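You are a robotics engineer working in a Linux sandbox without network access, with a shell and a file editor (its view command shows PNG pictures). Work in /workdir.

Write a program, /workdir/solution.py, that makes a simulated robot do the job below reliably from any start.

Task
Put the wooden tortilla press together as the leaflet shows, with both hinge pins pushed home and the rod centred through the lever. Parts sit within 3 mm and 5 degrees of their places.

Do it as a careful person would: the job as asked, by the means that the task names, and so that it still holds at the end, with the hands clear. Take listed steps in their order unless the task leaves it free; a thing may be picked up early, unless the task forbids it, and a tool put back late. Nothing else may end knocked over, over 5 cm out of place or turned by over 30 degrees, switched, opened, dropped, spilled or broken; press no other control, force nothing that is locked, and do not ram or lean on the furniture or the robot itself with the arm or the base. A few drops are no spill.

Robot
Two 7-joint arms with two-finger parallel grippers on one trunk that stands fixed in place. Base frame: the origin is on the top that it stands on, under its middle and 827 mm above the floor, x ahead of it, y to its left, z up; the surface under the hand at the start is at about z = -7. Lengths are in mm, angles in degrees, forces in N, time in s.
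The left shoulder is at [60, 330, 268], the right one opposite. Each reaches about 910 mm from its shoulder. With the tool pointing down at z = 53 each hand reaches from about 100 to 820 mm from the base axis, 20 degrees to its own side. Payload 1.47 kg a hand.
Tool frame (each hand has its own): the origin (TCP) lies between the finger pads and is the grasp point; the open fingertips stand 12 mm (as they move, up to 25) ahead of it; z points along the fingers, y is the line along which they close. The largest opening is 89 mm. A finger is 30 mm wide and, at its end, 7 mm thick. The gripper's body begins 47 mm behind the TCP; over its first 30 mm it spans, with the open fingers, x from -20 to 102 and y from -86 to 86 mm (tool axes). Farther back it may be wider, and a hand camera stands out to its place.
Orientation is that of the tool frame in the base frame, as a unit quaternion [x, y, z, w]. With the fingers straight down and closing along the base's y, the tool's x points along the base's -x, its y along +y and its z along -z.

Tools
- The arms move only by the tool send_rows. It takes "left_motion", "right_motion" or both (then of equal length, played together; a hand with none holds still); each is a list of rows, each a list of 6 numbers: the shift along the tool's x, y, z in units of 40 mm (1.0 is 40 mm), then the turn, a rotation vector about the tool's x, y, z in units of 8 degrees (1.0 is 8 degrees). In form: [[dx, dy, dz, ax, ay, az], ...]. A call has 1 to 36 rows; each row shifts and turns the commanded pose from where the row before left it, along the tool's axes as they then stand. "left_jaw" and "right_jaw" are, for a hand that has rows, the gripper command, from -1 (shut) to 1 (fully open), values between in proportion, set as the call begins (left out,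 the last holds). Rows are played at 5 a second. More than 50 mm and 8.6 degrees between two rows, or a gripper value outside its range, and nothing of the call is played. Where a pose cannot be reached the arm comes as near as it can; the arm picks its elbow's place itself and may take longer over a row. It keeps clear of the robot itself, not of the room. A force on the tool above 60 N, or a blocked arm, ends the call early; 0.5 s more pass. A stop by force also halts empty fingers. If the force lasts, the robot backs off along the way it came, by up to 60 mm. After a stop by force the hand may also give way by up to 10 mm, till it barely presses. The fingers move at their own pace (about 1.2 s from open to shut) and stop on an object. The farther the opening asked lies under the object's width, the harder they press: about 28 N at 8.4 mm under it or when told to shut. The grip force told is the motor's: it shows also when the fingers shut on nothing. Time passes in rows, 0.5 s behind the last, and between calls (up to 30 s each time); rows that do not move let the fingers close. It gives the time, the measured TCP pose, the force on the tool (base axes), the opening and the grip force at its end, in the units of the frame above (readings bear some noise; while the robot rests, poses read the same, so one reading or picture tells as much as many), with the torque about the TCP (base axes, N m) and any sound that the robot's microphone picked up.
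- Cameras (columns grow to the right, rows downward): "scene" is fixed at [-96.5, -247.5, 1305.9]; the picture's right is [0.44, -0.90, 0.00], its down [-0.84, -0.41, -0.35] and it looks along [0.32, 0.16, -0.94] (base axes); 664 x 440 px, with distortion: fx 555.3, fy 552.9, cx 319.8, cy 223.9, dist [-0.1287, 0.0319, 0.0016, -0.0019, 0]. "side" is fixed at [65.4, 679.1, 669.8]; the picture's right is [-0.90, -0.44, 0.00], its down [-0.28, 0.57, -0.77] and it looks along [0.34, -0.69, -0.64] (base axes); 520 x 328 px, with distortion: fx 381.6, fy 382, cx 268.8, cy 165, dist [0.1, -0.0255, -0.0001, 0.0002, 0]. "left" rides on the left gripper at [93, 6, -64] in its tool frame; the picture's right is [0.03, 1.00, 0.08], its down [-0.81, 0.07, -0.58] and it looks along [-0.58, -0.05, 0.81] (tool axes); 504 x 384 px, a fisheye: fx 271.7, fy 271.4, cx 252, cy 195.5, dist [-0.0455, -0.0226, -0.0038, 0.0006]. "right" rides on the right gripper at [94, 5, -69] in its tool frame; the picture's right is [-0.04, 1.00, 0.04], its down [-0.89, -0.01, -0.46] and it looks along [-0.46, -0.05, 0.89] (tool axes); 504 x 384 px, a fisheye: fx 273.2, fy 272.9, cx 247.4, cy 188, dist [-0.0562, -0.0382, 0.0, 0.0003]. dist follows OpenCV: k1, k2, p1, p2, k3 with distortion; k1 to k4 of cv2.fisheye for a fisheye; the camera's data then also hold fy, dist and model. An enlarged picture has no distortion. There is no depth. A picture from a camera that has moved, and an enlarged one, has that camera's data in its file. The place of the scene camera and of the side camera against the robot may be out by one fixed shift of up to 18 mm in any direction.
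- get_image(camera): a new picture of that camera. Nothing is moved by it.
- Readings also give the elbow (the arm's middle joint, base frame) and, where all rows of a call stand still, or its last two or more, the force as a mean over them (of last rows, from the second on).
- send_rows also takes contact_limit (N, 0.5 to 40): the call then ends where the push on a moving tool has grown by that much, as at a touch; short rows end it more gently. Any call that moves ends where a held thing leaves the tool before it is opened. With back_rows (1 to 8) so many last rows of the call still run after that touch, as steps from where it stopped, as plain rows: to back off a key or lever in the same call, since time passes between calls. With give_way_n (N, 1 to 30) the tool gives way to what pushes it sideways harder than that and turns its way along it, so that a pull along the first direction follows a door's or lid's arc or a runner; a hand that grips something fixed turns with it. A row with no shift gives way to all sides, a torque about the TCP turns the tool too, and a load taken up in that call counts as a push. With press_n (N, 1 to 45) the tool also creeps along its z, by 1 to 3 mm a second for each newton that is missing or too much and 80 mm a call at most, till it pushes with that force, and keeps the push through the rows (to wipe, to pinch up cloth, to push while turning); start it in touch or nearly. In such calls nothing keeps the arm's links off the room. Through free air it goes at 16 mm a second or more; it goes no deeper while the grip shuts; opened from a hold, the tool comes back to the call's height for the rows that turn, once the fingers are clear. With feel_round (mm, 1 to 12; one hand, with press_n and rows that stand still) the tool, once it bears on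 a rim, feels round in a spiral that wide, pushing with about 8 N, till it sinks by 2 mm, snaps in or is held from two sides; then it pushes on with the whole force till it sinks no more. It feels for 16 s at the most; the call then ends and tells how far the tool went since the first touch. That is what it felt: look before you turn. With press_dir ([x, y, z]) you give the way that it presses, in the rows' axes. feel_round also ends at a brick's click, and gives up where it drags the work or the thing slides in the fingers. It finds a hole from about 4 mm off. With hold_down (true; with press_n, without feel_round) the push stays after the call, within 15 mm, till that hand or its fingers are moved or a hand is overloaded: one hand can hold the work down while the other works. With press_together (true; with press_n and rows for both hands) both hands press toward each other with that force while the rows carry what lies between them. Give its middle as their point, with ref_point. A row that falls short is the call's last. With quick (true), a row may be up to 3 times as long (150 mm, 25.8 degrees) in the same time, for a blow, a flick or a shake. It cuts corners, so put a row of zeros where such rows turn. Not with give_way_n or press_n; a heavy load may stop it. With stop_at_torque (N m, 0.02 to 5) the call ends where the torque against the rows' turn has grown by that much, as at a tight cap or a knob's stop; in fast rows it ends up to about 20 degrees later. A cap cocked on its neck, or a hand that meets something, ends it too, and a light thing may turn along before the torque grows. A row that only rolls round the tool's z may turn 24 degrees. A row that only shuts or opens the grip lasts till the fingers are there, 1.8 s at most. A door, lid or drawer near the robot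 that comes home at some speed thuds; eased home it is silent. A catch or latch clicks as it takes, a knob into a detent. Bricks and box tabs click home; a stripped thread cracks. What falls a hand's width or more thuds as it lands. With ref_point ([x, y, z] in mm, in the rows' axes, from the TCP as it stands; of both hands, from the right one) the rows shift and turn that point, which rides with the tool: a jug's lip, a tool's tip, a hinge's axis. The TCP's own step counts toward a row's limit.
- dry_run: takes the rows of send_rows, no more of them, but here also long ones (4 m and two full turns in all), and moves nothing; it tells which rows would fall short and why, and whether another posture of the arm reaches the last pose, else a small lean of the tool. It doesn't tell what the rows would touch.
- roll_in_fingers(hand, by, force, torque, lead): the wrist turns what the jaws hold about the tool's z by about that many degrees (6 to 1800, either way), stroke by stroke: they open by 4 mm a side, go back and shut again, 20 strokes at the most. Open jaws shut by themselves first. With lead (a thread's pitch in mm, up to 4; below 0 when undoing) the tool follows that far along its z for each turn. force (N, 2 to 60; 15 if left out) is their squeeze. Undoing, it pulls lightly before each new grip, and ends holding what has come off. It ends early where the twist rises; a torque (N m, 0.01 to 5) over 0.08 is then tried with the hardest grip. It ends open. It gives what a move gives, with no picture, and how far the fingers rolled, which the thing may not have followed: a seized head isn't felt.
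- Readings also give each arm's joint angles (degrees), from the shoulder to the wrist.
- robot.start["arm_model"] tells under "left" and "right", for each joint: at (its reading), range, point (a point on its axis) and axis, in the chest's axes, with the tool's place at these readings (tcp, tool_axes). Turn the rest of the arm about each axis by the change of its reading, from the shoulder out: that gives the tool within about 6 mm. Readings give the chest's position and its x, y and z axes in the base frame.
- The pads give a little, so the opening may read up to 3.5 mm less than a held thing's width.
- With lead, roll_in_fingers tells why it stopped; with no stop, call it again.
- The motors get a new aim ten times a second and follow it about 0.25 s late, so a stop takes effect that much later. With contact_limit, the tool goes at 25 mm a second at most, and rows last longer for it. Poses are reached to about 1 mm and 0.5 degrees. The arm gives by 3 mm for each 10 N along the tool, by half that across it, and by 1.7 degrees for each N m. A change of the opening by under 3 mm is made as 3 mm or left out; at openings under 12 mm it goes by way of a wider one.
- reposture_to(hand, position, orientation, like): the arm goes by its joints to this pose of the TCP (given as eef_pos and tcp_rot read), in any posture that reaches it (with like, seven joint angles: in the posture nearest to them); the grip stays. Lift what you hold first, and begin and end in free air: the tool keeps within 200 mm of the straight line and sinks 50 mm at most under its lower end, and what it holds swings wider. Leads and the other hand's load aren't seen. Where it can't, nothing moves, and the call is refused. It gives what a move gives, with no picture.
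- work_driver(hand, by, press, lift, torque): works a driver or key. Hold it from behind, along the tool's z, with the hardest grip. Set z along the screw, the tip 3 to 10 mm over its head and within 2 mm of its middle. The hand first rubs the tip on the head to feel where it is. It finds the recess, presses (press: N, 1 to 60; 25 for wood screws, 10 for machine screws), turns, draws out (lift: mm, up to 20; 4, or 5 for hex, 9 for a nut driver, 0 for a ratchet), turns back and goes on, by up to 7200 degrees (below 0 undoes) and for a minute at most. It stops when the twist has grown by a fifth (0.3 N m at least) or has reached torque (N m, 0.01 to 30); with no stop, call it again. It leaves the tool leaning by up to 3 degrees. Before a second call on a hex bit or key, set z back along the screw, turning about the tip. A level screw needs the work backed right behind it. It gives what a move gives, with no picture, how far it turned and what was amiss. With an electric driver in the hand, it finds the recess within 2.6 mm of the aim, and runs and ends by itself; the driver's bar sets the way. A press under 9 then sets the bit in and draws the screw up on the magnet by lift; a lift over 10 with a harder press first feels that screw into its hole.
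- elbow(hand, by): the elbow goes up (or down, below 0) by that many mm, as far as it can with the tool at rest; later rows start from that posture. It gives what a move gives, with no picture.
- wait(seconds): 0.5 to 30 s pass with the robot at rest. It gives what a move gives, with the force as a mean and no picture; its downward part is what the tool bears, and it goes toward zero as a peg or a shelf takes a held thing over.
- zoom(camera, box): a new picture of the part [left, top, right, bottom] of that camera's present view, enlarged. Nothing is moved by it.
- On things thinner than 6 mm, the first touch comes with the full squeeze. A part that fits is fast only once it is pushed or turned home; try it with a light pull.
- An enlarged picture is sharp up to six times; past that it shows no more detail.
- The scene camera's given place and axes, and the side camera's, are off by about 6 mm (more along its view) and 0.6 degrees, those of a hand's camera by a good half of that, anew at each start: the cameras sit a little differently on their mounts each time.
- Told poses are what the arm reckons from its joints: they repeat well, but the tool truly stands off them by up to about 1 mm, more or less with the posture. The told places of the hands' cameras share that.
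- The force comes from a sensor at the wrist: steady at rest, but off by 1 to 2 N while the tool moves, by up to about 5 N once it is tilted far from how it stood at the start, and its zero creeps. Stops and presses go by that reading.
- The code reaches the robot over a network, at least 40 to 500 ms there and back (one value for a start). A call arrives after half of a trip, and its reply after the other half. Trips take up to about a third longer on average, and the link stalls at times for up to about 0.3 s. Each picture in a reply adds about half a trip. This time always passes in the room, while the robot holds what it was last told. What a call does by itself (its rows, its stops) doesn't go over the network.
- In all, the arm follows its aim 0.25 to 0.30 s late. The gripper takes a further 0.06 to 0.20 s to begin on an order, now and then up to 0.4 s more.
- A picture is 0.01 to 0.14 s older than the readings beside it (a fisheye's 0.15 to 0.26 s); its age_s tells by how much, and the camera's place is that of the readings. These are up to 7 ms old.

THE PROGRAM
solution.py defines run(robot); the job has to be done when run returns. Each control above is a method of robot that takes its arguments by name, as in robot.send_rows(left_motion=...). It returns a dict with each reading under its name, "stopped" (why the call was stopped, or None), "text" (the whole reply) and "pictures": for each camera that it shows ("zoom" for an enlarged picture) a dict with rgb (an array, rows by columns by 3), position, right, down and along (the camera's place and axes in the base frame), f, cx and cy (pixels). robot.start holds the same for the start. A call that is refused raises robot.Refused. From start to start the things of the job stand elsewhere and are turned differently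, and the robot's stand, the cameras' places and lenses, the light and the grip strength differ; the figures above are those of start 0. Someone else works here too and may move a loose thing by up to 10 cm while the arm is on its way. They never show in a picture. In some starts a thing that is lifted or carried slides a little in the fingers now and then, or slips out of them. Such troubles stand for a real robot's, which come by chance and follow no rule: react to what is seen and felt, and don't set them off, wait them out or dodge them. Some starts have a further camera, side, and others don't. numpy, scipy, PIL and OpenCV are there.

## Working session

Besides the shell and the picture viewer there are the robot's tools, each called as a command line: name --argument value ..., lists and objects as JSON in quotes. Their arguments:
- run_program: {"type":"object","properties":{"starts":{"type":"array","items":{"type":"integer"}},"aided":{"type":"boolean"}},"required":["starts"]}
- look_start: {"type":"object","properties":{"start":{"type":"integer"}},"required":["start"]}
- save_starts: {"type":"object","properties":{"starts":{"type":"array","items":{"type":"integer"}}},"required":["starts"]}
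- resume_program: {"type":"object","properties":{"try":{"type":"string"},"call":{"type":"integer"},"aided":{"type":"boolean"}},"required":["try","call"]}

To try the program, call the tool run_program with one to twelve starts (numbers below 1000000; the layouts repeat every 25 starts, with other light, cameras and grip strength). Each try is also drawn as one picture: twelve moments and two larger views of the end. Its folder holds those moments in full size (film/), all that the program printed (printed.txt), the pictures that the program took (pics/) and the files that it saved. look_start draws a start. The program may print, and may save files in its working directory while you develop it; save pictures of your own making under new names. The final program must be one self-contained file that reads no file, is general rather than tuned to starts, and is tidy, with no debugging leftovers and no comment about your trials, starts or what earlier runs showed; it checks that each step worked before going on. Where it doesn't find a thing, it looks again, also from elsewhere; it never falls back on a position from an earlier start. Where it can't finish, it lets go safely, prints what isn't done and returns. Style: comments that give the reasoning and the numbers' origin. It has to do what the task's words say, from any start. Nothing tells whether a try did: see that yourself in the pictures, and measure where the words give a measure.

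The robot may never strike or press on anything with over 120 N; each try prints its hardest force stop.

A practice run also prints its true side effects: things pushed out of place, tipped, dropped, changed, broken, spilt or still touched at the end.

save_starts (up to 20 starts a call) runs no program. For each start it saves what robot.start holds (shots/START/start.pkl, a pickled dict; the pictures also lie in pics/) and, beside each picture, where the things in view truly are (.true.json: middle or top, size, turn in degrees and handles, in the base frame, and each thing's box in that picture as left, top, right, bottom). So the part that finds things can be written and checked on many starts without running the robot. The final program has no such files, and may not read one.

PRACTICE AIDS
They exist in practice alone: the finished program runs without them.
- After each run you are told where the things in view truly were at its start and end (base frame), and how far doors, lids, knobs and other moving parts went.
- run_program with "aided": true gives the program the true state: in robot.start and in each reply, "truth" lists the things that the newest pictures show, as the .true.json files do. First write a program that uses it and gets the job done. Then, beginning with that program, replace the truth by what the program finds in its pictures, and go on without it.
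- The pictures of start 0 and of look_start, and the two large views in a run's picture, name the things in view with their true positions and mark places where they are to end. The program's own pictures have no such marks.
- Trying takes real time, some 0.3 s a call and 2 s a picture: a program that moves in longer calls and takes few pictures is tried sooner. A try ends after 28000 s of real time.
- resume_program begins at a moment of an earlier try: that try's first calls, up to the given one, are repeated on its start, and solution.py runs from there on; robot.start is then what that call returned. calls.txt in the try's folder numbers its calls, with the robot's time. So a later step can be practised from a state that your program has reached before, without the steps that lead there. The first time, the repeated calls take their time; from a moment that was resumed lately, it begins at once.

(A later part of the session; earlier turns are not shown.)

```bash
cd /workdir; sed -n 1,330p src/g_plan.py
```

```text
# ---------------------------------------------------------------------------
# Where parts belong, and how to hold them
# ---------------------------------------------------------------------------

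class Seat:
    """A part's place in the base's frame; it goes in along its own axis `way`, by `depth` mm."""

    def __init__(self, kind, T, way, depth):
        self.kind, self.T, self.way, self.depth = kind, T, way, depth


Grasp = namedtuple("Grasp", "T width cost")  # the tool in the part's frame; width 0 is a push
Goal = namedtuple("Goal", "T run seat")  # where a part is left, and its last stretch in its own frame
Move = namedtuple("Move", "cost hand part grasp opening goal")

STEEPEST = 62  # picking with more of a lean, the cable box would touch the table
HEADROOM = 135  # the finished press stands 114 mm above the table


def leaflet_steps(s):
    """The leaflet's steps 2 to 7 (step 1 is the base, which lies ready)."""
    def pair(kind, x, y, z, way, depth):
        return [Seat(kind, shift(side * x * s, y * s, z * s) @ turn(Z, 90 + 90 * side), way, depth * s)
                for side in (-1, 1)]

    def single(kind, y, z, way, depth):
        return pair(kind, 0, y, z, way, depth)[:1]

    return {"short posts in the wide-set mortises": pair("short post", 68, 110.5, 21, -Z, 18),
            "plate between the short posts": single("plate", 20.9, 38, -Z, 30),
            "hinge pins pushed home": pair("pin", 64.5, 110.5, 28.3, X, 48),
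            "tall posts in the close-set mortises": pair("tall post", 22.75, -112, 43, -Z, 18),
            "lever between the tall posts": single("lever", -2, 72, -Z, 28),
            "rod centred through the lever": single("rod", -112, 72.2, X, 79.8)}


def symmetries(kind):
    """Turns of a part that leave it looking the same."""
    flips = (0,) if kind in ("base", "plate", "lever", "pin") else (0, 180)
    rolls = range(-60, 61, 15) if kind in ROUND else (0,)
    return [turn(Z, flip) @ turn(X, roll) for flip in flips for roll in rolls]


def nearest_form(kind, wanted, T):
    """Of the poses that look the same as `wanted`, the one nearest to T."""
    best = max((wanted @ S for S in symmetries(kind)), key=lambda P: np.trace(P[:3, :3].T @ T[:3, :3]))
    return best @ turn(X, offset(best, T)[3]) if kind in ROUND else best


def droop(kind, out):
    """By how many degrees a part hangs down in its bore when it is so far out of its seat. The rod
    tips once its middle is outside the post, which begins at 33 mm, as far as its play allows."""
    return np.clip((abs(out) - 34) / 4, 0, 4) * np.sign(out) * (kind == "rod")


def reach(shape, way):
    """How far a shape reaches from its origin along one of its own directions."""
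    return extent(placed(pose(), shape.boxes), way)[1]


def corners(shape, margin):
    """The corners of a box round a shape."""
    return np.array(list(itertools.product(*zip(shape.boxes.min((0, 1)) - margin, shape.boxes.max((0, 1)) + margin))))


def nearest_rest(part):
    """The resting pose with the same side up as a part has."""
    return max(resting_poses(part.kind, part.shape, every=True), key=lambda T: T[2, :3] @ part.T[2, :3])


def holds(part):
    """Where a part can be pinched: the box between the pads, the spot aimed at, a cost, and
    planes (normal, least distance) that the fingertips must not cross."""
    boxes, up = part.shape.boxes, part.T[2, :3]
    face = boxes[2 * (part.kind == "plate")]
    floor = -reach(part.shape, -up)

    def line(cylinder):
        """A cylinder touches the pads along a line, which has to lie 2.5 mm inside them."""
        return box((cylinder[0, 0] + 3, cylinder[1, 0]), cylinder[1, 1], 2.5)

    if part.kind == "pin":
        # Best with the pads short of the head's inner face: then it goes home in one push.
        neck, (rest,) = face[1, 0], resting_poses("pin", part.shape)
        ground = rest[2, :3], 1.5 - rest[2, 3]
        return [(line(face), (neck - 12, 0, 3.5), 0, [ground, (-X, 1.5 - neck)]),
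                (line(face), (neck - 2, 0, 6), 0.5, [ground]),
                *[(line(boxes[1]), (neck + x, 0, 6), 1, [ground, (X, neck + 3)]) for x in (12, 28)]]
    if part.kind == "rod":
        # Off the middle, so that more of it goes in, yet between its cradles; else it lies flat.
        flat = [(up, floor + 1)]
        return [(line(face), (side * x, 0, 4), cost, limits) for side in (-1, 1)
                for x, cost, limits in ((4, 0, []), (7, 0, []), (5, 2, flat), (22, 7, flat))]
    limits = [(up, floor + 2.5), (Z, face[0, 2] + 3)]
    if part.kind == "plate":
        return [(face, face.mean(0), 0, limits)]
    if part.kind == "lever":
        return [(face, (0, y, 0), abs(y) / 25, limits) for y in range(-76, 77, 19)]
    if up[2] < -0.7:  # a post on its head is laid on one of its sides next
        return [(face, (0, 0, 6), 0, [limits[0]] + [(side, 1 - reach(part.shape, side)) for side in (X, -X, Y, -Y)])]
    top = face[1, 2] - 12
    return [(face, (0, 0, z), (top - z) / 100, limits) for z in np.arange(top, face[0, 2] + 15, -22)]


def grasps(part, step):
    """Ways to pinch a part as it lies, with the tool leaning by multiples of `step` degrees."""
    yaws = (0, 90, 180, 270) if "post" in part.kind else (90, 270) if part.kind == "lever" else (0, 180)
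    rolls = [turn(X, by) for by in np.arange(-30, 31, step) if part.kind in ROUND or not by]
    rolls += [turn(Y, 90)] * (part.kind == "lever")
    for (face, spot, cost, limits), yaw, roll, pitch in itertools.product(holds(part), yaws, rolls,
                                                                          np.arange(-180, 180, step)):
        G = roll @ turn(Z, yaw) @ DOWN @ turn(Y, pitch)
        if lean(part.T @ G) > STEEPEST:
            continue
        across = np.abs(G[:3, 1]).argmax()
        width = face[1, across] - face[0, across]
        x, y, z = G[:3, :3].T
        tip = spot + 11 * z - ((spot - face.mean(0)) @ y) * y
        for normal, least in 3 * limits:
            short = least - (tip @ normal - 15.3 * abs(x @ normal) - (width / 2 + 12) * abs(y @ normal))
            way = unit(normal - (normal @ y) * y)
            tip = tip + way * max(short, 0) / max(way @ normal, 0.1)
        G[:3, 3] = tip - fingertip(width) * z
        touching = np.stack(np.meshgrid(*(face[:, i].mean() if i == across else np.linspace(*face[:, i], 40)
                                          for i in range(3))), -1)
        on_pad = (np.abs((touching - tip) @ x) < 15) & (np.abs((touching - tip) @ z + 19.5) < 19.5)
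        share = on_pad.mean() * np.diff(face, axis=0).prod() / width / (70 if part.kind in ROUND else 600)  # mm²
        if share > 0.3:
            # A pin that slides back under its push should slide into the pads, not out at their tips.
            yield Grasp(G, width, cost + 2 * max(0, 1 - share) + 4 * max(0, -z[0]) * (part.kind == "pin"))


def pushes(part, way):
    """Ways to set the side of the shut fingers, 7 mm above their tips, behind a round part."""
    for yaw, roll, pitch in itertools.product((0, 180), range(-30, 31, 15), range(-30, 31, 15)):
        G = turn(X, roll) @ turn(Z, yaw) @ DOWN @ turn(Y, pitch)
        G[:3, 3] = -way * (reach(part.shape, -way) + 15.3 / np.cos(np.radians(pitch))) - (fingertip(0) - 7) * G[:3, 2]
        yield Grasp(G, 0, (pitch / 25) ** 2)


def tips_on(T):
    """The tool pose, turned as T is, at which the shut fingertips rest on T's origin from above."""
    lowest = np.clip(-20 * T[2, :2], -1, 1) * (13, 7)  # the corner that touches
    return T @ shift(*-lowest, -fingertip(0))


def way_in(goal):
    """A part's poses from the start of its run to where it is left."""
    return [goal.T @ pose(at=-share * goal.run) for share in (1, 0.5, 0)]


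# ---------------------------------------------------------------------------
# Free space: postures, routes and viewpoints
# ---------------------------------------------------------------------------

def between_arms(first, second):
    """What is left between two arms' bulks beyond the robot's own margin of about 20 mm, up to 15 mm."""
    (balls, solids), (other_balls, other_solids) = first, second
    return min((cdist(balls[:, :3], other_balls[:, :3]) - balls[:, 3:] - other_balls[:, 3]).min(),
               from_balls(solids, other_balls) - 4, from_balls(other_solids, balls) - 4,
               clearance(solids, other_solids, 35) - 20)


class Bench:
    """What is known of the table and the things on it, and the room that they leave."""

    def __init__(self, hands):
        self.hands = hands
        self.table, self.scale, self.shapes = -7.0, 1.0, make_shapes(1.0)
        self.fixed, self.press, self.loose = [], [], []  # press: the base, then what is mounted
        self.at_first = [], []  # the views of the first survey, and the things that they showed
        self.doubted = []  # parts that a close look did not find, or that lay where no hand gets
        # The robot's own mast, and the round columns of its arms on their square plates.
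        self.trunk = placed(pose(), np.array([box(32, 32, (0, 900)), box(62, 62, (0, 40))] + [
            box(x, y, (-30, top)) + (*hand.shoulder[:2], 0) for hand in hands
            for x, y, top in ((66, 40, 330), (40, 66, 330), (66, 66, 1))]))
        self.parked = {self.other(hand): hand.bulk(hand.parked) for hand in hands}

    @property
    def base(self):
        return self.press[0]

    def other(self, hand):
        return self.hands[hand is self.hands[0]]

    def things(self, without=()):
        return [t for t in self.fixed + self.press + self.loose if t not in without]

    def solids(self, without=()):
        table = placed(shift(z=self.table), np.array([box((-100, 1100), 500, (-40, 0))]))
        return np.concatenate([table, self.trunk] + [t.solids() for t in self.things(without)])

    def put_press(self, T):
        change = T @ inv(self.base.T)
        for thing in self.press:
            thing.T = change @ thing.T

    def seats(self):
        return [seat for seats in leaflet_steps(self.scale).values() for seat in seats]

    def from_seat(self, part, seat):
        return offset(nearest_form(part.kind, self.base.T @ seat.T, part.T), part.T)

    def misfit(self, part, seat):
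        """How far a part is from a seat: sideways, in height, and in degrees."""
        step = self.from_seat(part, seat)
        return np.array([np.linalg.norm(step[:2]), abs(step[2]), np.linalg.norm(step[3:])])

    def engaged(self, part, seat):
        """Whether a part is somewhere on its way into a seat."""
        if part.kind != seat.kind:
            return False
        step = self.from_seat(part, seat)
        along = step[:3] @ seat.way
        return abs(along) < seat.depth - 2 and np.linalg.norm(step[:3] - along * seat.way) < 9 \
            and np.linalg.norm(step[3:]) < 15

    def seat_of(self, part):
        return next((seat for seat in self.seats() if self.engaged(part, seat)), None)

    def locked(self, part):
        """Whether a pin or the rod has been put through a part."""
        return any(t.kind in ROUND and self.seat_of(t) and clearance(t.solids(), part.solids()) < -2
                   for t in self.things([part]))

    def lodged(self, kind, T, seat):
        """The pose in which a part that is at about T would rest in a seat; a round one may stick out."""
        home = nearest_form(kind, self.base.T @ seat.T, upright(kind, T))
        out = offset(home, T)[0] * (kind in ROUND)
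        mouth = np.sign(out) * 33 * self.scale
        return home @ shift(mouth) @ turn(Y, droop(kind, out / self.scale)) @ shift(out - mouth)

    def ground(self, points, without):
        """The height of the level top under each of some points: the table, the board, the base or the plate."""
        heights = np.full(len(points), self.table)
        for thing in self.things(without):
            if thing.kind in ("board", "base", "plate"):
                top = thing.shape.boxes[0, 1, 2]
                feet = carry(inv(thing.T), points) * (1, 1, 0) + (0, 0, top - 1)
                over = box_distance(feet, thing.shape.boxes) <= 0
                heights[over] = np.maximum(heights[over], thing.T[2, 3] + top)
        return heights

    def laid_flat(self, part, T):
        """The pose in which a part that is at about T would lie on level ground; T itself where there is none."""
        rest = nearest_rest(part.at(T))
        spin = T @ inv(rest)
        flat = shift(*T[:2, 3]) @ turn(Z, np.degrees(np.arctan2(spin[1, 0] - spin[0, 1], spin[0, 0] + spin[1, 1]))) @ rest
        heights = self.ground(carry(flat, corners(part.shape, -3)), [part])
        room = clearance(part.at(raised(flat, heights[0] + 2)).solids(), self.solids([part]))
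        return raised(flat, heights[0]) if np.ptp(heights) < 1 and room > -1.5 else T

    def aloft(self, hand, T, load=None):
        """The pose straight above T at which the hand and its load pass over everything."""
        return raised(T, self.table + HEADROOM - extent(hand.solids(T, 30, load))[0])

    def inward(self, point):
        """The shortest way from a point to over the board's middle part. The table ends with the board."""
        board, = [t for t in self.fixed if t.kind == "board"]
        along = carry(inv(board.T), point)[0]
        return (np.clip(along, -270, 270) - along) * board.T[:3, 0]

    def postures(self, hand, path, obstacles):
        """The series of postures for a path of tool poses that leave the arm room, each with its cost."""
        if any(max(gap(path[0], T)) < 5 for T in hand.refused):
            return
        for postures, cost in hand.arm.solve(path, hand.q):
            if min(clearance(hand.forearm(q), obstacles) for q in postures) > 3:
                room = between_arms(hand.bulk(postures), self.parked[hand])
                if room > -10:  # the robot mostly allows that much less than is reckoned here
                    yield postures, cost + (max(0, 4 - room) / 5) ** 2

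    def posture(self, hand, path, obstacles):
        return next(self.postures(hand, path, obstacles), (None, np.inf))

    def viewpoints(self, hand, points, radius, liked, eyes, others):
        """Postures, with the tool near the `liked` pose, from which the camera sees most of the points,
        and sees them from another side than the earlier `eyes` did; the best first."""
        target, _ = ball(points)
        heading = np.degrees(np.arctan2(-liked[0, 1], liked[1, 1]))
        stances = [liked] + [turn(Z, heading + yaw) @ DOWN @ tilt for yaw in (0, -45, 45, -90, 90, 180)
                             for tilt in (pose(), turn(Y, 20), turn(X, 20), turn(X, -20))]
        options = [self.aloft(hand, liked)]
        for stance, u, v in itertools.product(stances, (-0.35, 0, 0.35), (-0.45, -0.15, 0.15)):
            T = self.aloft(hand, stance)
            camera = T @ hand.mount
            ray = camera[:3, :3] @ unit(np.array([u, v, 1]))
            if ray[2] < -0.5:
                distance = max((target[2] - camera[2, 3]) / ray[2], radius / 0.55)
                options.append(pose(at=target - distance * ray - camera[:3, 3]) @ T)

        # A long thing shows its height only to eyes that lie apart across it.
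        _, (long, wide, _), (axis, _, _) = np.linalg.svd((points - points.mean(0)) * (1, 1, 0), full_matrices=False)
        across = np.eye(3) - (1 - np.sqrt(wide / long)) * np.outer(axis, axis)

        def merit(T):
            eye = (T @ hand.mount)[:3, 3]
            seen = 1 - hidden(points, eye, [gripper_in_sight(T, Hand.OPEN), *others]).mean()
            seen *= hand.window(T, target, radius)[1]
            apart = min([35] + [angle(across @ (eye - target), across @ (e - target)) for e in eyes]) / 35
            distance, twist = gap(liked, T)
            return seen * (1 + 2 * apart) - (max(0, angle(eye - target, Z) - 30) / 25) ** 2 - distance / 1500 - twist / 250

        obstacles = self.solids()
        for T in sorted(options, key=merit, reverse=True):
            if clearance(hand.solids(T, Hand.OPEN), obstacles, 16) > 15:
                postures, cost = self.posture(hand, [T], obstacles)
                if cost < 4 and between_arms(hand.bulk(postures, Hand.OPEN), self.parked[hand]) > 5:
                    yield postures[0]


class Route:
    """Finds the postures to pass so that an arm's swing meets nothing."""

    STEPS = np.array([4, 4, 4, 4, 7, 7, 12])  # degrees of each joint that move the hand by about 40 mm
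    random = np.random.default_rng(0)

    def __init__(self, bench, hand, end):
        other = bench.other(hand)
        self.bench, self.hand, self.end = bench, hand, end
        self.obstacles, self.other = bench.solids(), other.bulk(other.q, other.width)
        wanted = 15, 12, HEADROOM, -15, 0  # but the way need not be much better than its ends
        self.least = np.min([wanted, self.margins(hand.q), self.margins(end)], 0) - (2, 3, 12, 15, 25)

    def margins(self, q):
        """The room to things and to the other arm, the height, how upright the tool is, and how far in its load."""
        bench, hand, T = self.bench, self.hand, self.hand.arm.tool_at(q)
        solids = hand.solids(T, hand.width, hand.load)
```

```bash
cd /workdir; sed -n 330,622p src/g_plan.py
```

```text
        solids = hand.solids(T, hand.width, hand.load)
        return (clearance(np.r_[solids, hand.forearm(q)], self.obstacles, 15),
                between_arms(hand.bulk(q, hand.width), self.other), extent(solids)[0] - bench.table,
                -lean(T), -np.linalg.norm(bench.inward(T[:3, 3])) if hand.load else 0)

    def advance(self, first, last):
        """The posture up to which the way from one to another is free. The robot refuses a
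        swing that strays by about 200 mm from the straight line, or sags by 50."""
        path = np.linspace(first, last, int((np.abs(last - first) / self.STEPS).max()) + 2)
        tcp = self.hand.arm.forward(path)[0][:, :3, 3]
        for k in range(1, len(path)):
            strays = np.linalg.norm(tcp[:k + 1] - np.linspace(tcp[0], tcp[k], k + 1), axis=1).max() > 150
            if strays or tcp[:k, 2].min() < tcp[[0, k], 2].min() - 35 or (self.margins(path[k]) < self.least).any():
                return path[k - 1]
        return last

    def somewhere(self, first, last, spread):
        """A free posture at random, about the straight way between two."""
        arm = self.hand.arm
        for _ in range(30):
            q = first + self.random.random() * (last - first) + spread * self.STEPS * self.random.normal(size=7)
            T = arm.tool_at(q)
            T = max(T, raised(self.bench.aloft(self.hand, T, self.hand.load), 25), key=lambda T: T[2, 3])
            (q,), (reached,) = arm.toward(q[None], T, 8)
            if reached and arm.allows(q) and (self.margins(q) >= self.least).all():
                return q
        return first

    def grown(self):
        """Ways grow from both ends, one toward a random posture near the stretch that is
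        blocked and the other after it, till they meet."""
        start, end = self.hand.q, self.end
        blocked = self.advance(start, end), self.advance(end, start)
        onward, backward = trees = [[start]], [[end]]
        for k in range(300):
            aim = self.somewhere(*blocked, min(0.3 + k / 10, 5))
            for tree in trees[::(-1) ** k]:
                way = min(tree, key=lambda way: np.linalg.norm((way[-1] - aim) / self.STEPS))
                aim = self.advance(way[-1], aim)
                tree.append(way + [aim])
            if onward[-1][-1] is backward[-1][-1]:
                if k > 20: note("  route took", k)  # dev
                return onward[-1] + backward[-1][-2::-1]
            blocked = onward[-1][-1], backward[-1][-1]
        raise NoWay("no free way for the arm")

    def postures(self):
        """The way, with all corners cut that can be."""
        if self.advance(self.hand.q, self.end) is self.end:
            return [self.end]
        way, kept = self.grown(), [0]
        while kept[-1] < len(way) - 1:
            kept.append(next((k for k in range(len(way) - 1, kept[-1] + 1, -1)
                              if self.advance(way[kept[-1]], way[k]) is way[k]), kept[-1] + 1))
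        return [way[k] for k in kept[1:]]


# ---------------------------------------------------------------------------
# Choosing the next move
# ---------------------------------------------------------------------------

def crowds(thing, points):
    """Whether a thing could be in the way of a hand that works at one of some points."""
    return any(box_distance(carry(inv(thing.T), point), thing.shape.boxes) < 110 for point in points)


class Planner:
    """Finds the next move toward some empty seats, for the bench as it now is. Costs add up
    from a weak hold, a leaning tool, little room and strained joints; a plain move costs about 1.
    `whim` scatters them, so that a move that failed is not just repeated."""

    def __init__(self, bench, seats, whim=0.0):
        self.bench, self.seats, self.whim = bench, seats, whim
        self.random = np.random.default_rng(round(100 * whim))
        self.visits, self.braces = {}, {}
        self.step, self.dearest = 15, 14  # degrees between the leans tried, and the highest cost accepted

    def room(self, hand, path, width, obstacles):
        """The cost of the squeeze along a path near things, and how wide the fingers may open."""
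        best = np.inf, None
        for spare, cost in ((16, 0), (8, 0.5)) if width else ((0, 0),):
            solids = np.concatenate([hand.solids(T, w) for T in path for w in (width, width + spare)])
            solids[:, 0, 2] += 2  # heights are known no better, and a grasp keeps off its part's floor anyway
            if cost < best[0] and clearance(solids, obstacles, 1) > 0.3:
                solids[:, 0, 2] += 5  # so that the top below the fingertips does not count
                beside = clearance(solids, obstacles, 8)
                if beside > 1.2:
                    best = min(best, (cost + (8 - beside) ** 2 / 40, width + spare))
        return best

    def visit(self, hand, part, grasp, goal, without):
        """The cost of picking a part up (without a goal) or leaving it at a goal, and the opening to use."""
        bench = self.bench
        path = [T @ grasp.T for T in (way_in(goal) if goal else [part.T])]
        key = hand, round(grasp.width), *without, (np.round(path, 2) + 0.0).tobytes()
        if key not in self.visits:
            obstacles = bench.solids(without)
            cost, opening = self.room(hand, path, grasp.width, obstacles)
            if opening is not None:
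                postures, strain = bench.posture(hand, [bench.aloft(hand, path[0], part.at(inv(grasp.T)))] + path, obstacles)
                cost += strain
                if postures is not None and goal and goal.seat and part.kind == "pin":
                    cost += next(self.brace(hand, goal, postures), [np.inf])[0] / 2
            self.visits[key] = cost, opening
        return self.visits[key]

    def stances(self, hand, side):
        """How a hand's shut fingers can press the work down while a pin is pushed toward the
        base's `side`: on the post of that side, which leaves the plate free to line up."""
        bench = self.bench
        leans = [pose()] + [turn(Z, bearing) @ turn(Y, side * by) @ turn(Z, -bearing)
                            for by in (20, 35) for bearing in (0, -50, 50, -100, 100)]
        obstacles, found = bench.solids(), []
        post_top = bench.base.T @ pose(at=np.array([68 * side, 110.5, 45]) * bench.scale)
        for tilt, yaw in itertools.product(leans, range(0, 360, 90)):
            T = tips_on(post_top @ tilt @ turn(Z, yaw) @ DOWN)
            if clearance(hand.solids(raised(T, 9), 0), obstacles, 7) > 6:
                for postures, cost in itertools.islice(bench.postures(hand, [bench.aloft(hand, T), T], obstacles), 0, 5, 2):
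                    found.append((cost + (lean(T) / 40) ** 2, postures[0], T, hand.bulk(postures)))
        return sorted(found, key=lambda stance: stance[0])

    def brace(self, hand, goal, postures):
        """The other hand's stances (cost, posture above, tool pose) that are clear of a pushing hand."""
        side = np.sign(self.bench.base.T[:3, 0] @ goal.T[:3, :3] @ goal.run)
        if (hand, side) not in self.braces:
            self.braces[hand, side] = self.stances(self.bench.other(hand), side)
        pusher = hand.bulk(postures[[0, 1, -1]])
        for cost, q, T, bulk in self.braces[hand, side]:
            if between_arms(bulk, pusher) > 3:
                yield cost, q, T

    def seat_options(self, part, grasp):
        """The ways (grasp, goal) in which a part can go into one of the seats."""
        for seat, S in itertools.product(self.seats, symmetries(part.kind)):
            way = -seat.way if part.kind == "rod" and carry(grasp.T, (0, 0, 15))[0] > 0 else seat.way
            # Pads that would meet the post, which ends 17 mm above the bore, leave the rest of
            # the way to a push from behind.
            tip = fingertip(grasp.width)
            pads = extent(placed(grasp.T, np.array([box(15.3, 1, (tip - 25, tip))])), way)[1]
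            short = max(0, pads + 1.2 + seat.depth - reach(part.shape, way)) if part.kind in ROUND else 0
            short += (1 if part.kind == "rod" else 2) * (short > 0)
            if not short or seat.depth - short > 20:
                yield (grasp._replace(cost=grasp.cost + (short > 0) + droop(part.kind, short / self.bench.scale) / 2),
                       Goal(self.bench.base.T @ seat.T @ S @ pose(at=-short * way), (seat.depth + 8 - short) * way, seat))

    def cheapest(self, part, options, without, bound, holder=None):
        """The cheapest of some (grasp, goal) pairs as a move, or None. `holder` has the part already."""
        bench, best = self.bench, None
        around = [bench.trunk] + [t.solids() for t in bench.things(bench.press + without)
                                  if t.kind != "board" and not bench.seat_of(t)]
        options = [(grasp.cost + (lean(part.T @ grasp.T) / 40) ** 2 * (not holder) + (lean(goal.T @ grasp.T) / 40) ** 2
                    + self.whim * self.random.random(), grasp, goal)
                   for grasp, goal in options if lean(goal.T @ grasp.T) < 92]
        for (cost, grasp, goal), hand in itertools.product(sorted(options, key=lambda o: o[0]),
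                                                           [holder] if holder else bench.hands):
            if cost > bound - 0.7:  # hardly any pair of visits costs less
                break
            opening = 0
            if grasp.width and not holder:
                picking, opening = self.visit(hand, part, grasp, None, without)
                cost += picking
                if cost > bound or clearance(hand.solids(part.T @ grasp.T, grasp.width + 16), part.solids(), 3) < 2:
                    continue
            cost += self.visit(hand, part, grasp, goal, without)[0]
            passed = way_in(goal)[not grasp.width:]  # what is not picked up is at the start already
            if cost < bound and all(clearance(part.at(T).solids(), np.concatenate(around), 2) > 1 for T in passed):
                best, bound = Move(cost, hand, part, grasp, opening, goal), cost
        return best

    def direct(self, part, without, bound):
        """A part straight into a seat; one that is stuck in it already is pushed the rest of the way."""
        for seat in self.seats:
            if part.kind in ROUND and self.bench.engaged(part, seat):
                T = nearest_form(part.kind, self.bench.base.T @ seat.T, part.T)
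                way = X if part.kind == "pin" or offset(T, part.T)[0] < 0 else -X
                tail = -reach(part.shape, -way) * way
                goal = Goal(T, tail - carry(inv(T) @ part.T, tail) + 7 * way, seat)
                return self.cheapest(part, [(grasp, goal) for grasp in pushes(part, way)], without, bound)
        return self.cheapest(part, [o for grasp in grasps(part, self.step) for o in self.seat_options(part, grasp)], without, bound)

    def spots(self, part, supports, avoid=(), tipped=pose()):
        """Poses in which a part can be set down as it lay before, or `tipped` from that: at a few free
        places, from where both hands reach best outward, and away from the points to `avoid`."""
        bench, places, found = self.bench, [], []
        rest = nearest_rest(part.at(part.T @ tipped))
        grid = sorted(itertools.product(range(220, 521, 20), range(-380, 381, 20)),
                      key=lambda p: np.hypot(p[0] - 400, p[1]))
        obstacles = bench.solids([part])
        outline = corners(part.shape, 8)
        turns = [turn(Z, yaw) @ rest for yaw in range(0, 360, 45)]
        for place, support in itertools.product(np.array(grid), [t for t in bench.fixed + bench.press if t.kind in supports]):
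            if len(places) > 5 or any(np.linalg.norm(place - p[:2]) < 90 for p in [*places, *avoid]):
                continue
            top, here = support.shape.boxes[0, 1, 2], []
            for T in shift(*place, support.T[2, 3] + top) @ np.array(turns):
                feet = carry(inv(support.T) @ T, outline) * (1, 1, 0) + (0, 0, top - 1)
                if box_distance(feet, support.shape.boxes).max() <= 0 and not crowds(part.at(T), avoid) \
                        and clearance(part.at(raised(T, 9)).solids(), obstacles, 8) > 7:
                    here.append(T)
            if len(here) > 3:
                places.append(place)
                found += here
        return found

    def set_down(self, part, T, without, bound):
        goal = Goal(T, -10 * T[2, :3], None)
        return self.cheapest(part, [(grasp, goal) for grasp in grasps(part, self.step)], without, bound)

    def stages(self, part):
        """Poses at which a part may be left between two moves."""
        supports, up = ("board", "base", "plate"), part.T[2, :3]
        if part.kind == "lever" and abs(up[2]) < 0.7:
            # Only across an end of the plate's batten is there room for a finger under it, to right it.
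            plate, = [t for t in self.bench.press if t.kind == "plate"]
            poses = [plate.T @ pose(at=np.array([x, -20.5, 34]) * self.bench.scale) @ turn(Z, yaw) @ turn(Y, roll)
                     for x, yaw, roll in itertools.product((-51, 51), range(0, 360, 30), (0, 180))]
            return [T for T in poses if clearance(part.at(raised(T, 4)).solids(), self.bench.solids([part]), 3) > 2]
        if "post" in part.kind and up[2] < -0.7:  # on its head: each move gives it a quarter turn
            return [T for axis in (X, -X, Y, -Y) for T in self.spots(part, supports, tipped=turn(axis, 90))]
        return self.spots(part, supports)

    def staged(self, part, without, bound):
        """The first of two moves: to a spot where the part lies better for the second."""
        best, lifting = None, min([grasp.cost + self.visit(hand, part, grasp, None, without)[0]
                                   for grasp in grasps(part, self.step) for hand in self.bench.hands], default=np.inf)
        for tried, T in enumerate(self.stages(part) if lifting < bound - 4 else []):
            second = self.direct(part.at(T), without, bound - 2 - lifting)
            first = second and self.set_down(part, T, without, bound - 2 - second.cost)
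            if first:
                best = first._replace(cost=first.cost + second.cost + 2)
                bound = best.cost - 0.5
            if best and best.cost - lifting < 5 + tried / 4:  # the longer the search, the less choosy
                break
        return best

    def best(self, parts, without=()):
        best = None
        for way, part in itertools.product((self.direct, self.staged), parts):
            if not best or way == self.direct or best.cost > 6:
                best = way(part, [part, *without], best.cost if best else self.dearest) or best
        return best

    def aside(self, part, avoid):
        moves = (self.set_down(part, T, [part], self.dearest) for T in self.spots(part, ("board",), avoid))
        return min(itertools.islice(filter(None, moves), 8), key=lambda move: move.cost, default=None)

    def drag(self, part):
        """With the shut fingertips on its top, draw a part out from what leaves a finger no room beside it."""
        bench, solids = self.bench, part.solids()
        obstacles = bench.solids([part])
        walls = obstacles[obstacles[:, 0, 2] + np.abs(obstacles[:, 1:, 2]).sum(1) > extent(solids)[0] + 4]

        def room(run):
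            return [clearance(part.at(pose(at=share * run) @ part.T).solids(), walls) for share in (0, 0.3, 1)]

        runs = sorted((carry(turn(Z, bearing), 35 * X) for bearing in range(0, 360, 20)),
                      key=lambda run: np.linalg.norm(bench.inward(part.T[:3, 3] + run)) / 2 - sum(room(run)))
        goals = [Goal(pose(at=run) @ part.T, run @ part.T[:3, :3], None) for run in runs[:3]
                 if (np.diff(room(run)) > (-1, 3)).all()]
        top = shift(*solids[0, 0, :2], extent(solids[:1])[1])
        tools = [tips_on(top @ tilt @ turn(Z, yaw) @ DOWN) for yaw in range(0, 360, 45)
                 for tilt in (pose(), *(turn(axis, 20) for axis in (X, -X, Y, -Y)))]
        return self.cheapest(part, [(Grasp(inv(part.T) @ T, 0, 0), goal) for T in tools for goal in goals], [part], 25)

    def next_move(self):
        bench = self.bench
        parts = [t for t in bench.loose if t.kind == self.seats[0].kind]
        if not parts:
            raise Lost(f"a {self.seats[0].kind} is nowhere to be seen")
        parts = list(filter(bench.seat_of, parts)) or parts
        busy = [t.T[:3, 3] for t in parts] + [carry(bench.base.T @ s.T, -s.depth * s.way) for s in self.seats]
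        for self.step, self.dearest in ((15, 14), (7.5, 25)):
            move = self.best(parts)
            # Otherwise some loose thing near the part or its seat has to be put aside first.
            for thing in bench.loose:
                if not move and crowds(thing, busy) and thing not in parts and self.best(parts, [thing]):
                    move = self.aside(thing, busy)
            if move:
                return move
        for part in parts:  # more may be possible from a free place
            if move := self.aside(part, busy) or not bench.seat_of(part) and self.drag(part):
                return move
        bench.doubted += parts
        raise Lost(f"no hand can bring a {parts[0].kind} to its place")

    def put_back(self, hand, part):
        """Where to leave a part that is still in the fingers after a setback; best where it lay."""
        grasp = Grasp(inv(hand.load.T), hand.width, 0)
        for spots in ([part.T], self.spots(part, ("board",)), self.spots(part, ("base", "plate"))):
            move = self.cheapest(part, [(grasp, Goal(T, -10 * T[2, :3], None)) for T in spots], [part], 25, hand)
            if move:
                return move
        raise Trouble(f"no place to put the {part.kind} down")
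```

```bash
cd /workdir; cat src/a_geom.py; cat build.py; cat tr.sh; cat dev/hooks.py
```

```text
import contextlib
import functools
import itertools
from collections import Counter, namedtuple

import cv2
import numpy as np
from numpy.linalg import inv
from scipy.ndimage import gaussian_filter1d, maximum_filter1d
from scipy.optimize import least_squares
from scipy.spatial.distance import cdist
from scipy.spatial.transform import Rotation

HANDS = ("left", "right")
X, Y, Z = np.eye(3)


# ---------------------------------------------------------------------------
# Poses: 4x4 matrices, lengths in mm, angles in degrees
# ---------------------------------------------------------------------------

def pose(axes=None, at=(0, 0, 0)):
    T = np.eye(4)
    if axes is not None:
        T[:3, :3] = axes
    T[:3, 3] = at
    return T


def shift(x=0.0, y=0.0, z=0.0):
    return pose(at=(x, y, z))


def turn(axis, degrees):
    return pose(Rotation.from_rotvec(np.asarray(axis) * np.radians(degrees)).as_matrix())


def nudge(step):
    """The pose of a shift (3 numbers) with a rotation vector in degrees (3 more)."""
    return pose(Rotation.from_rotvec(np.radians(step[3:6])).as_matrix(), step[:3])


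def carry(T, points):
    return np.asarray(points, float) @ T[:3, :3].T + T[:3, 3]


def unit(v):
    return v / np.maximum(np.linalg.norm(v, axis=-1, keepdims=True), 1e-9)


def offset(A, B):
    """The nudge that takes pose A to pose B, in A's axes."""
    D = inv(A) @ B
    return np.r_[D[:3, 3], np.degrees(Rotation.from_matrix(D[:3, :3]).as_rotvec())]


def gap(A, B):
    """Distance and angle between two poses."""
    d = offset(A, B)
    return np.linalg.norm(d[:3]), np.linalg.norm(d[3:])


def raised(T, by):
    return shift(z=by) @ T


def backed(T, by):
    """A tool pose drawn back as steeply upward as the plane of its pads allows."""
    _, y, z = T[:3, :3].T
    return pose(at=by * unit(Z - y[2] * y - y[2] ** 2 * z)) @ T


def angle(a, b):
    return np.degrees(np.arccos(np.clip(unit(a) @ unit(b), -1, 1)))


def ball(points, margin=0.0):
    """Middle and radius of a ball round some points."""
    middle = (points.min(0) + points.max(0)) / 2
    return middle, np.linalg.norm(points - middle, axis=1).max() + margin


def lean(T):
    """How far a tool pose points away from straight down."""
    return angle(T[:3, 2], -Z)


DOWN = turn(Y, 180)  # the tool's axes with the fingers straight down
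import sys,glob,re
src=''.join(open(f).read() for f in sorted(glob.glob('/workdir/src/[a-y]_*.py')))
if 'final' in sys.argv:
    src=''.join(l for l in src.splitlines(True) if not l.rstrip().endswith('# dev'))
else:
    src="import os\nos.environ['OMP_NUM_THREADS']='1';os.environ['OPENBLAS_NUM_THREADS']='1'\n"+src+open('/workdir/dev/hooks.py').read()
    for a in sys.argv[1:]: src+=open(f'/workdir/dev/{a}.py').read()
open('/workdir/solution.py','w').write(src);compile(src,'solution.py','exec');print(len(src.splitlines()),'lines')
#!/bin/bash
for d in runs/$1_start*; do echo "== $d"; grep -E "TROUBLE|JUDGE|SURVEY ERR|NOWAY|DRY|SLIP|DRAG|Traceback" $d/log.txt | grep -v "slipped out" | sed 's/  */ /g; s/\[ /[/g; s/TROUBLE //; s/JUDGE DONE//' | cut -c1-${2:-130}; done


# ---- dev hooks ----
import os, pickle, time, traceback
np.set_printoptions(suppress=True, linewidth=200, precision=2)
_t0 = time.time(); _n = [0]
def note(*a):
    with open('log.txt', 'a') as f: print(f'{time.time()-_t0:4.0f}', *a, file=f)
def show(tag, views, things, others):
    ims = []
    for v in views:
        im = (255*(v.rgb/255.)**0.7).astype('u1')
        for t in things:
            L = carry(t.T, t.shape.outline(carry(inv(t.T), v.T[:3, 3]))[:, :3]); L = L[v.shows(L, others + [o for o in things if o is not t])]
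            u = np.round(v.pixels(L)).astype(int); im[u[:, 1], u[:, 0]] = (0, 255, 0)
        ims.append(cv2.resize(im, (504, 504)))
    _n[0] += 1
    pickle.dump(dict(tag=tag,views=[dict(rgb=cv2.imencode('.png',v.rgb)[1],T=v.T,f=v.f,cast=v.cast,c=v.centre,near=[(t.kind,t.shape.boxes,t.T) for t in v.near]) for v in views[-4:]],things=[(t.kind,t.T) for t in things],others=[(t.kind,t.T) for t in others],scale=_job[0].bench.scale),open(f'f{_n[0]:03d}.pkl','wb'))
    if ims: cv2.imwrite(f'f{_n[0]:03d}_{tag}.jpg', np.hstack(ims[-4:])[..., ::-1], [cv2.IMWRITE_JPEG_QUALITY, 90]); note('   pic', _n[0])
_run = run; _job = []; _init = Job.__init__
def _init2(self, robot): _job.append(self); _init(self, robot)
Job.__init__ = _init2
def run(robot):
    try: _run(robot)
    except BaseException:
        note(traceback.format_exc()); raise SystemExit('crash, see log')
def keep_survey(job, overviews):
    _n[0] += 1; b = job.bench; views = sum(overviews, [])
    pickle.dump(dict(tag='survey',sizes=[len(o) for o in overviews],table=b.table,views=[dict(rgb=cv2.imencode('.png',v.rgb)[1],T=v.T,f=v.f,cast=v.cast,c=v.centre,near=[(t.kind,t.shape.boxes,t.T) for t in v.near]) for v in views],things=[(t.kind,t.T) for t in b.press],others=[(t.kind,t.T) for t in b.fixed+b.loose],scale=b.scale),open(f'f{_n[0]:03d}.pkl','wb')); note('   survey pic', _n[0])
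    if _n[0] == 1:
        pickle.dump({k: v for k, v in job.robot.start.items()}, open('start.pkl', 'wb'))
_KIND={'press base':'base','short hinge post':'short post','tall lever post':'tall post','hinge pin':'pin','pressing plate':'plate','press lever':'lever','lever rod':'rod','tortilla press board':'board'}
def _truth(robot, cams=('scene',)):
    out = []
    for c in cams:
        tr = robot.get_image(camera=c).get('truth') or []
        if isinstance(tr, dict): tr = tr.get('things') or [x for v in tr.values() for x in (v['things'] if isinstance(v, dict) else v)]
        out += [x for x in tr if x['name'] in _KIND and not any(o['centre'] == x['centre'] and o['name'] == x['name'] for o in out)]
    return out
def _judge(robot):
    tr = _truth(robot, ('scene', _job[0].hand.name))
    b = [x for x in tr if x['name'] == 'press base']
    if not b: return
    s = b[0]['size'][1] / 270; seats = [t for v in leaflet_steps(s).values() for t in v]
    def errs(d):
        B = pose(at=b[0]['centre']) @ turn(Z, b[0]['yaw'] + d)
        return [(_KIND[x['name']], min(np.linalg.norm((B @ t.T)[:3, 3] - x['centre']) for t in seats if t.kind == _KIND[x['name']])) for x in tr if _KIND[x['name']] in [t.kind for t in seats]]
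    E = min((errs(d) for d in np.linspace(-.5, .5, 11)), key=lambda E: sum(min(e, 5) ** 2 for _, e in E))
    note('JUDGE DONE', len(E), ' '.join(f'{k[:5]} {e:.1f}' for k, e in E))
_withdraw = Job.withdraw
def _withdraw2(self):
    _withdraw(self)
    try: _judge(self.robot)
    except Exception: note(traceback.format_exc())
Job.withdraw = _withdraw2
_keep = keep_survey
def keep_survey(job, overviews):
    _keep(job, overviews)
    try:
        f = f'f{_n[0]:03d}.pkl'; D = pickle.load(open(f, 'rb')); D['truth'] = _truth(job.robot); pickle.dump(D, open(f, 'wb')); _tr[:] = D['truth']
    except Exception: note(traceback.format_exc())
import fcntl
_Stock = Stocktaking; _tr = []
class Stocktaking:
    def __init__(self, *a): self.a = a
    def run(self):
        while True:
            for k in range(3):
                with open(f'/tmp/stock{k}.lock', 'w') as f:
                    try: fcntl.flock(f, fcntl.LOCK_EX | fcntl.LOCK_NB)
                    except OSError: continue
                    r = _Stock(*self.a).run()
                    for t in self.a[0].loose:
                        e = min([np.linalg.norm(t.T[:3, 3] - x['centre']) for x in _tr if _KIND[x['name']] == t.kind], default=-1)
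                        if e > 4.5: note('SURVEY ERR', t.kind, t.T[:3, 3], round(e, 1), [x['centre'] for x in _tr if _KIND[x['name']] == t.kind])
                    return r
            __import__('select').select([], [], [], 1)
```

```bash
cd /workdir; cat sub.py; cat src/b_shapes.py | sed -n 1,140p
```

```text
def sub(f,*pairs):
    f='/workdir/'+f;s=open(f).read()
    for a,b in pairs:
        assert s.count(a)==1,(f,a,s.count(a))
        s=s.replace(a,b)
    open(f,'w').write(s)
def between(f,a,b,new):
    f='/workdir/'+f;s=open(f).read();i=s.index(a);j=s.index(b,i+1) if b else len(s)
    open(f,'w').write(s[:i]+new+s[j:])


# ---------------------------------------------------------------------------
# Shapes
# ---------------------------------------------------------------------------

def box(x, y, z):
    """Low and high corner; each extent is (low, high), or one number for +- that much."""
    return np.array([(-e, e) if np.isscalar(e) else sorted(e) for e in (x, y, z)], float).T


def dots(start, end, spacing=1.2):
    """Points along a line, short of its ends, with the line's direction."""
    start, end = np.array(start, float), np.array(end, float)
    count = max(2, int(np.linalg.norm(end - start) / spacing) - 1)
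    points = np.linspace(start, end, count + 2)[1:-1]
    return np.c_[points, np.tile(unit(end - start), (count, 1))]


def dabs(scale, stripes):
    """Rows of point and paint along stripes of (paint, start, end)."""
    return np.array([(*p, paint) for paint, *ends in stripes for p in np.linspace(*ends, 12) * scale]).reshape(-1, 4)


def box_distance(points, boxes):
    """Signed distance of each point to the nearest of some boxes."""
    out = np.abs(points[..., None, :] - boxes.mean(1)) - (boxes[:, 1] - boxes[:, 0]) / 2
    return (np.linalg.norm(np.maximum(out, 0), axis=-1) + np.minimum(out.max(-1), 0)).min(-1)


def behind(points, eye, boxes):
    """Which points some boxes hide from the eye."""
    way = eye - points
    way = np.where(np.abs(way) < 1e-9, 1e-9, way)
    t = (boxes[None] - points[:, None, None]) / way[:, None, None]
    enter, leave = t.min(2).max(2), t.max(2).min(2)
    return ((enter < leave) & (leave > 0) & (enter < 1)).any(1)


def placed(T, boxes):
    """Boxes at a pose as solids: for each its middle and its three half edges."""
    half = (boxes[:, 1] - boxes[:, 0]) / 2
    return np.concatenate([carry(T, boxes.mean(1))[:, None], half[:, :, None] * T[:3, :3].T], 1)


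def extent(solids, way=Z):
    """The least and the most that solids reach along a direction."""
    along = solids @ way
    half = np.abs(along[:, 1:]).sum(1)
    return (along[:, 0] - half).min(), (along[:, 0] + half).max()


def clearance(A, B, enough=30.0):
    """The gap between two sets of solids by the separating-axis test, below 0 in overlap."""
    apart = np.abs(A[:, None, 0] - B[:, 0]) - np.abs(A[:, None, 1:]).sum(2) - np.abs(B[:, 1:]).sum(1)
    i, j = np.nonzero(apart.max(2) < enough)
    if not len(i):
        return enough
    edges = np.concatenate([A[i, 1:], B[j, 1:]], 1)
    crossed = np.cross(edges[:, :3, None], edges[:, None, 3:]).reshape(-1, 9, 3)
    axes = unit(np.concatenate([edges, crossed], 1) + 1e-6)
    gaps = np.abs(axes @ (A[i, 0] - B[j, 0])[..., None])[..., 0] - np.abs(axes @ edges.transpose(0, 2, 1)).sum(2)
    return min(enough, gaps.max(1).min())


def from_balls(solids, balls):
    """The gap between some solids and some balls (middle and radius)."""
    out = np.abs(unit(solids[:, 1:]) @ (balls[:, :3] - solids[:, :1]).swapaxes(1, 2)) \
        - np.linalg.norm(solids[:, 1:], axis=2, keepdims=True)
    return (np.linalg.norm(np.maximum(out, 0), axis=1) - balls[:, 3]).min()


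class Joinery:
    """A shape made of boxes. `bores` run along x: (half length, y, z, radius). `mortises`
    are flat boxes that mark rectangular openings in a top face."""

    ROUNDING = 1.0  # radius of the wood's edges

    def __init__(self, scale, boxes, bores=(), mortises=(), stripes=()):
        self.boxes, self.paint = np.array(boxes) * scale, dabs(scale, stripes)
        creases = np.vstack([self._creases(b) for b in self.boxes])
        found = [creases[:, :6]]
        for low, high in np.array(mortises).reshape(-1, 2, 3) * scale:
            corners = [low, (high[0], *low[1:]), high, (low[0], *high[1:])]
            found += [dots(corners[i - 1], corners[i], 0.6) for i in range(4)]
        phi = np.radians(np.arange(0, 360, 10))
        for half, y, z, radius in np.array(bores).reshape(-1, 4) * scale:
            for x in (-half, half):
                found.append(np.c_[0 * phi + x, y + radius * np.cos(phi), z + radius * np.sin(phi),
                                   0 * phi, -np.sin(phi), np.cos(phi)])
        self.lines = np.vstack(found)
        self.bulges = np.pad(creases[:, 6:], ((0, len(self.lines) - len(creases)), (0, 0)))
        self.cores = self.boxes + (0.29 * self.ROUNDING + 0.02) * np.array([[1], [-1]])

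    def _creases(self, corners):
        """A box's edges, less the stretches where it merges with another: round a real
        crease one or three of the four quadrants are wood. The crown of a rounded edge lies
        0.29 radii inside both faces; the last columns lead from its centre to that crown."""
        found = []
        for axis, first, second in itertools.product(range(3), (0, 1), (0, 1)):
            u, v = (axis + 1) % 3, (axis + 2) % 3
            ends, outward = corners.copy(), np.zeros(3)
            ends[:, u], ends[:, v] = corners[first, u], corners[second, v]
            outward[[u, v]] = 2 * first - 1, 2 * second - 1
            line = dots(*ends)
            filled = sum(box_distance(line[:, :3] + a * np.eye(3)[u] + b * np.eye(3)[v], self.boxes) < 0
                         for a in (-0.1, 0.1) for b in (-0.1, 0.1))
            outward = np.outer(filled == 1, self.ROUNDING * outward)
            found.append(np.c_[line[:, :3] - 0.29 * outward, line[:, 3:], 0.71 * outward][filled % 2 == 1])
        return np.vstack(found)

    def outline(self, eye):
        """Rows of point and direction for the edges seen from the eye. Against the
        background a rounded edge shows where the sight line grazes it."""
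        seen = ~behind(self.lines[:, :3], eye, self.cores)
        lines, bulges = self.lines[seen], self.bulges[seen]
        normals = unit(np.cross(eye - lines[:, :3], lines[:, 3:]))
        out = (normals * bulges).sum(1, keepdims=True)
        lines[:, :3] += (np.abs(out) > 0.6 * self.ROUNDING) * (np.sign(out) * self.ROUNDING * normals - bulges)
        return lines


class Turned:
    """A shape turned about x, from its profile of (x, radius)."""

    def __init__(self, scale, profile, boxes, stripes):
        self.profile = np.array(profile, float) * scale
        self.boxes, self.paint = np.array(boxes) * scale, dabs(scale, stripes)

    def outline(self, eye):
        """The silhouette: where each cone of the profile turns away from the eye, and the
        arcs of the rims that join those lines."""
        away, bearing = np.hypot(eye[1], eye[2]), np.arctan2(eye[2], eye[1])
        steps = np.diff(self.profile, axis=0)
        x, radius = self.profile[:-1].T
        facing = (radius + steps[:, 1] / np.maximum(steps[:, 0], 1e-6) * (eye[0] - x)) / away
        limb = np.arccos(np.clip(facing, -1, 1))
        found = [np.empty((0, 6))]
        for i, side in itertools.product(range(len(steps)), (-1, 1)):
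            phi = bearing + side * limb[i]
```

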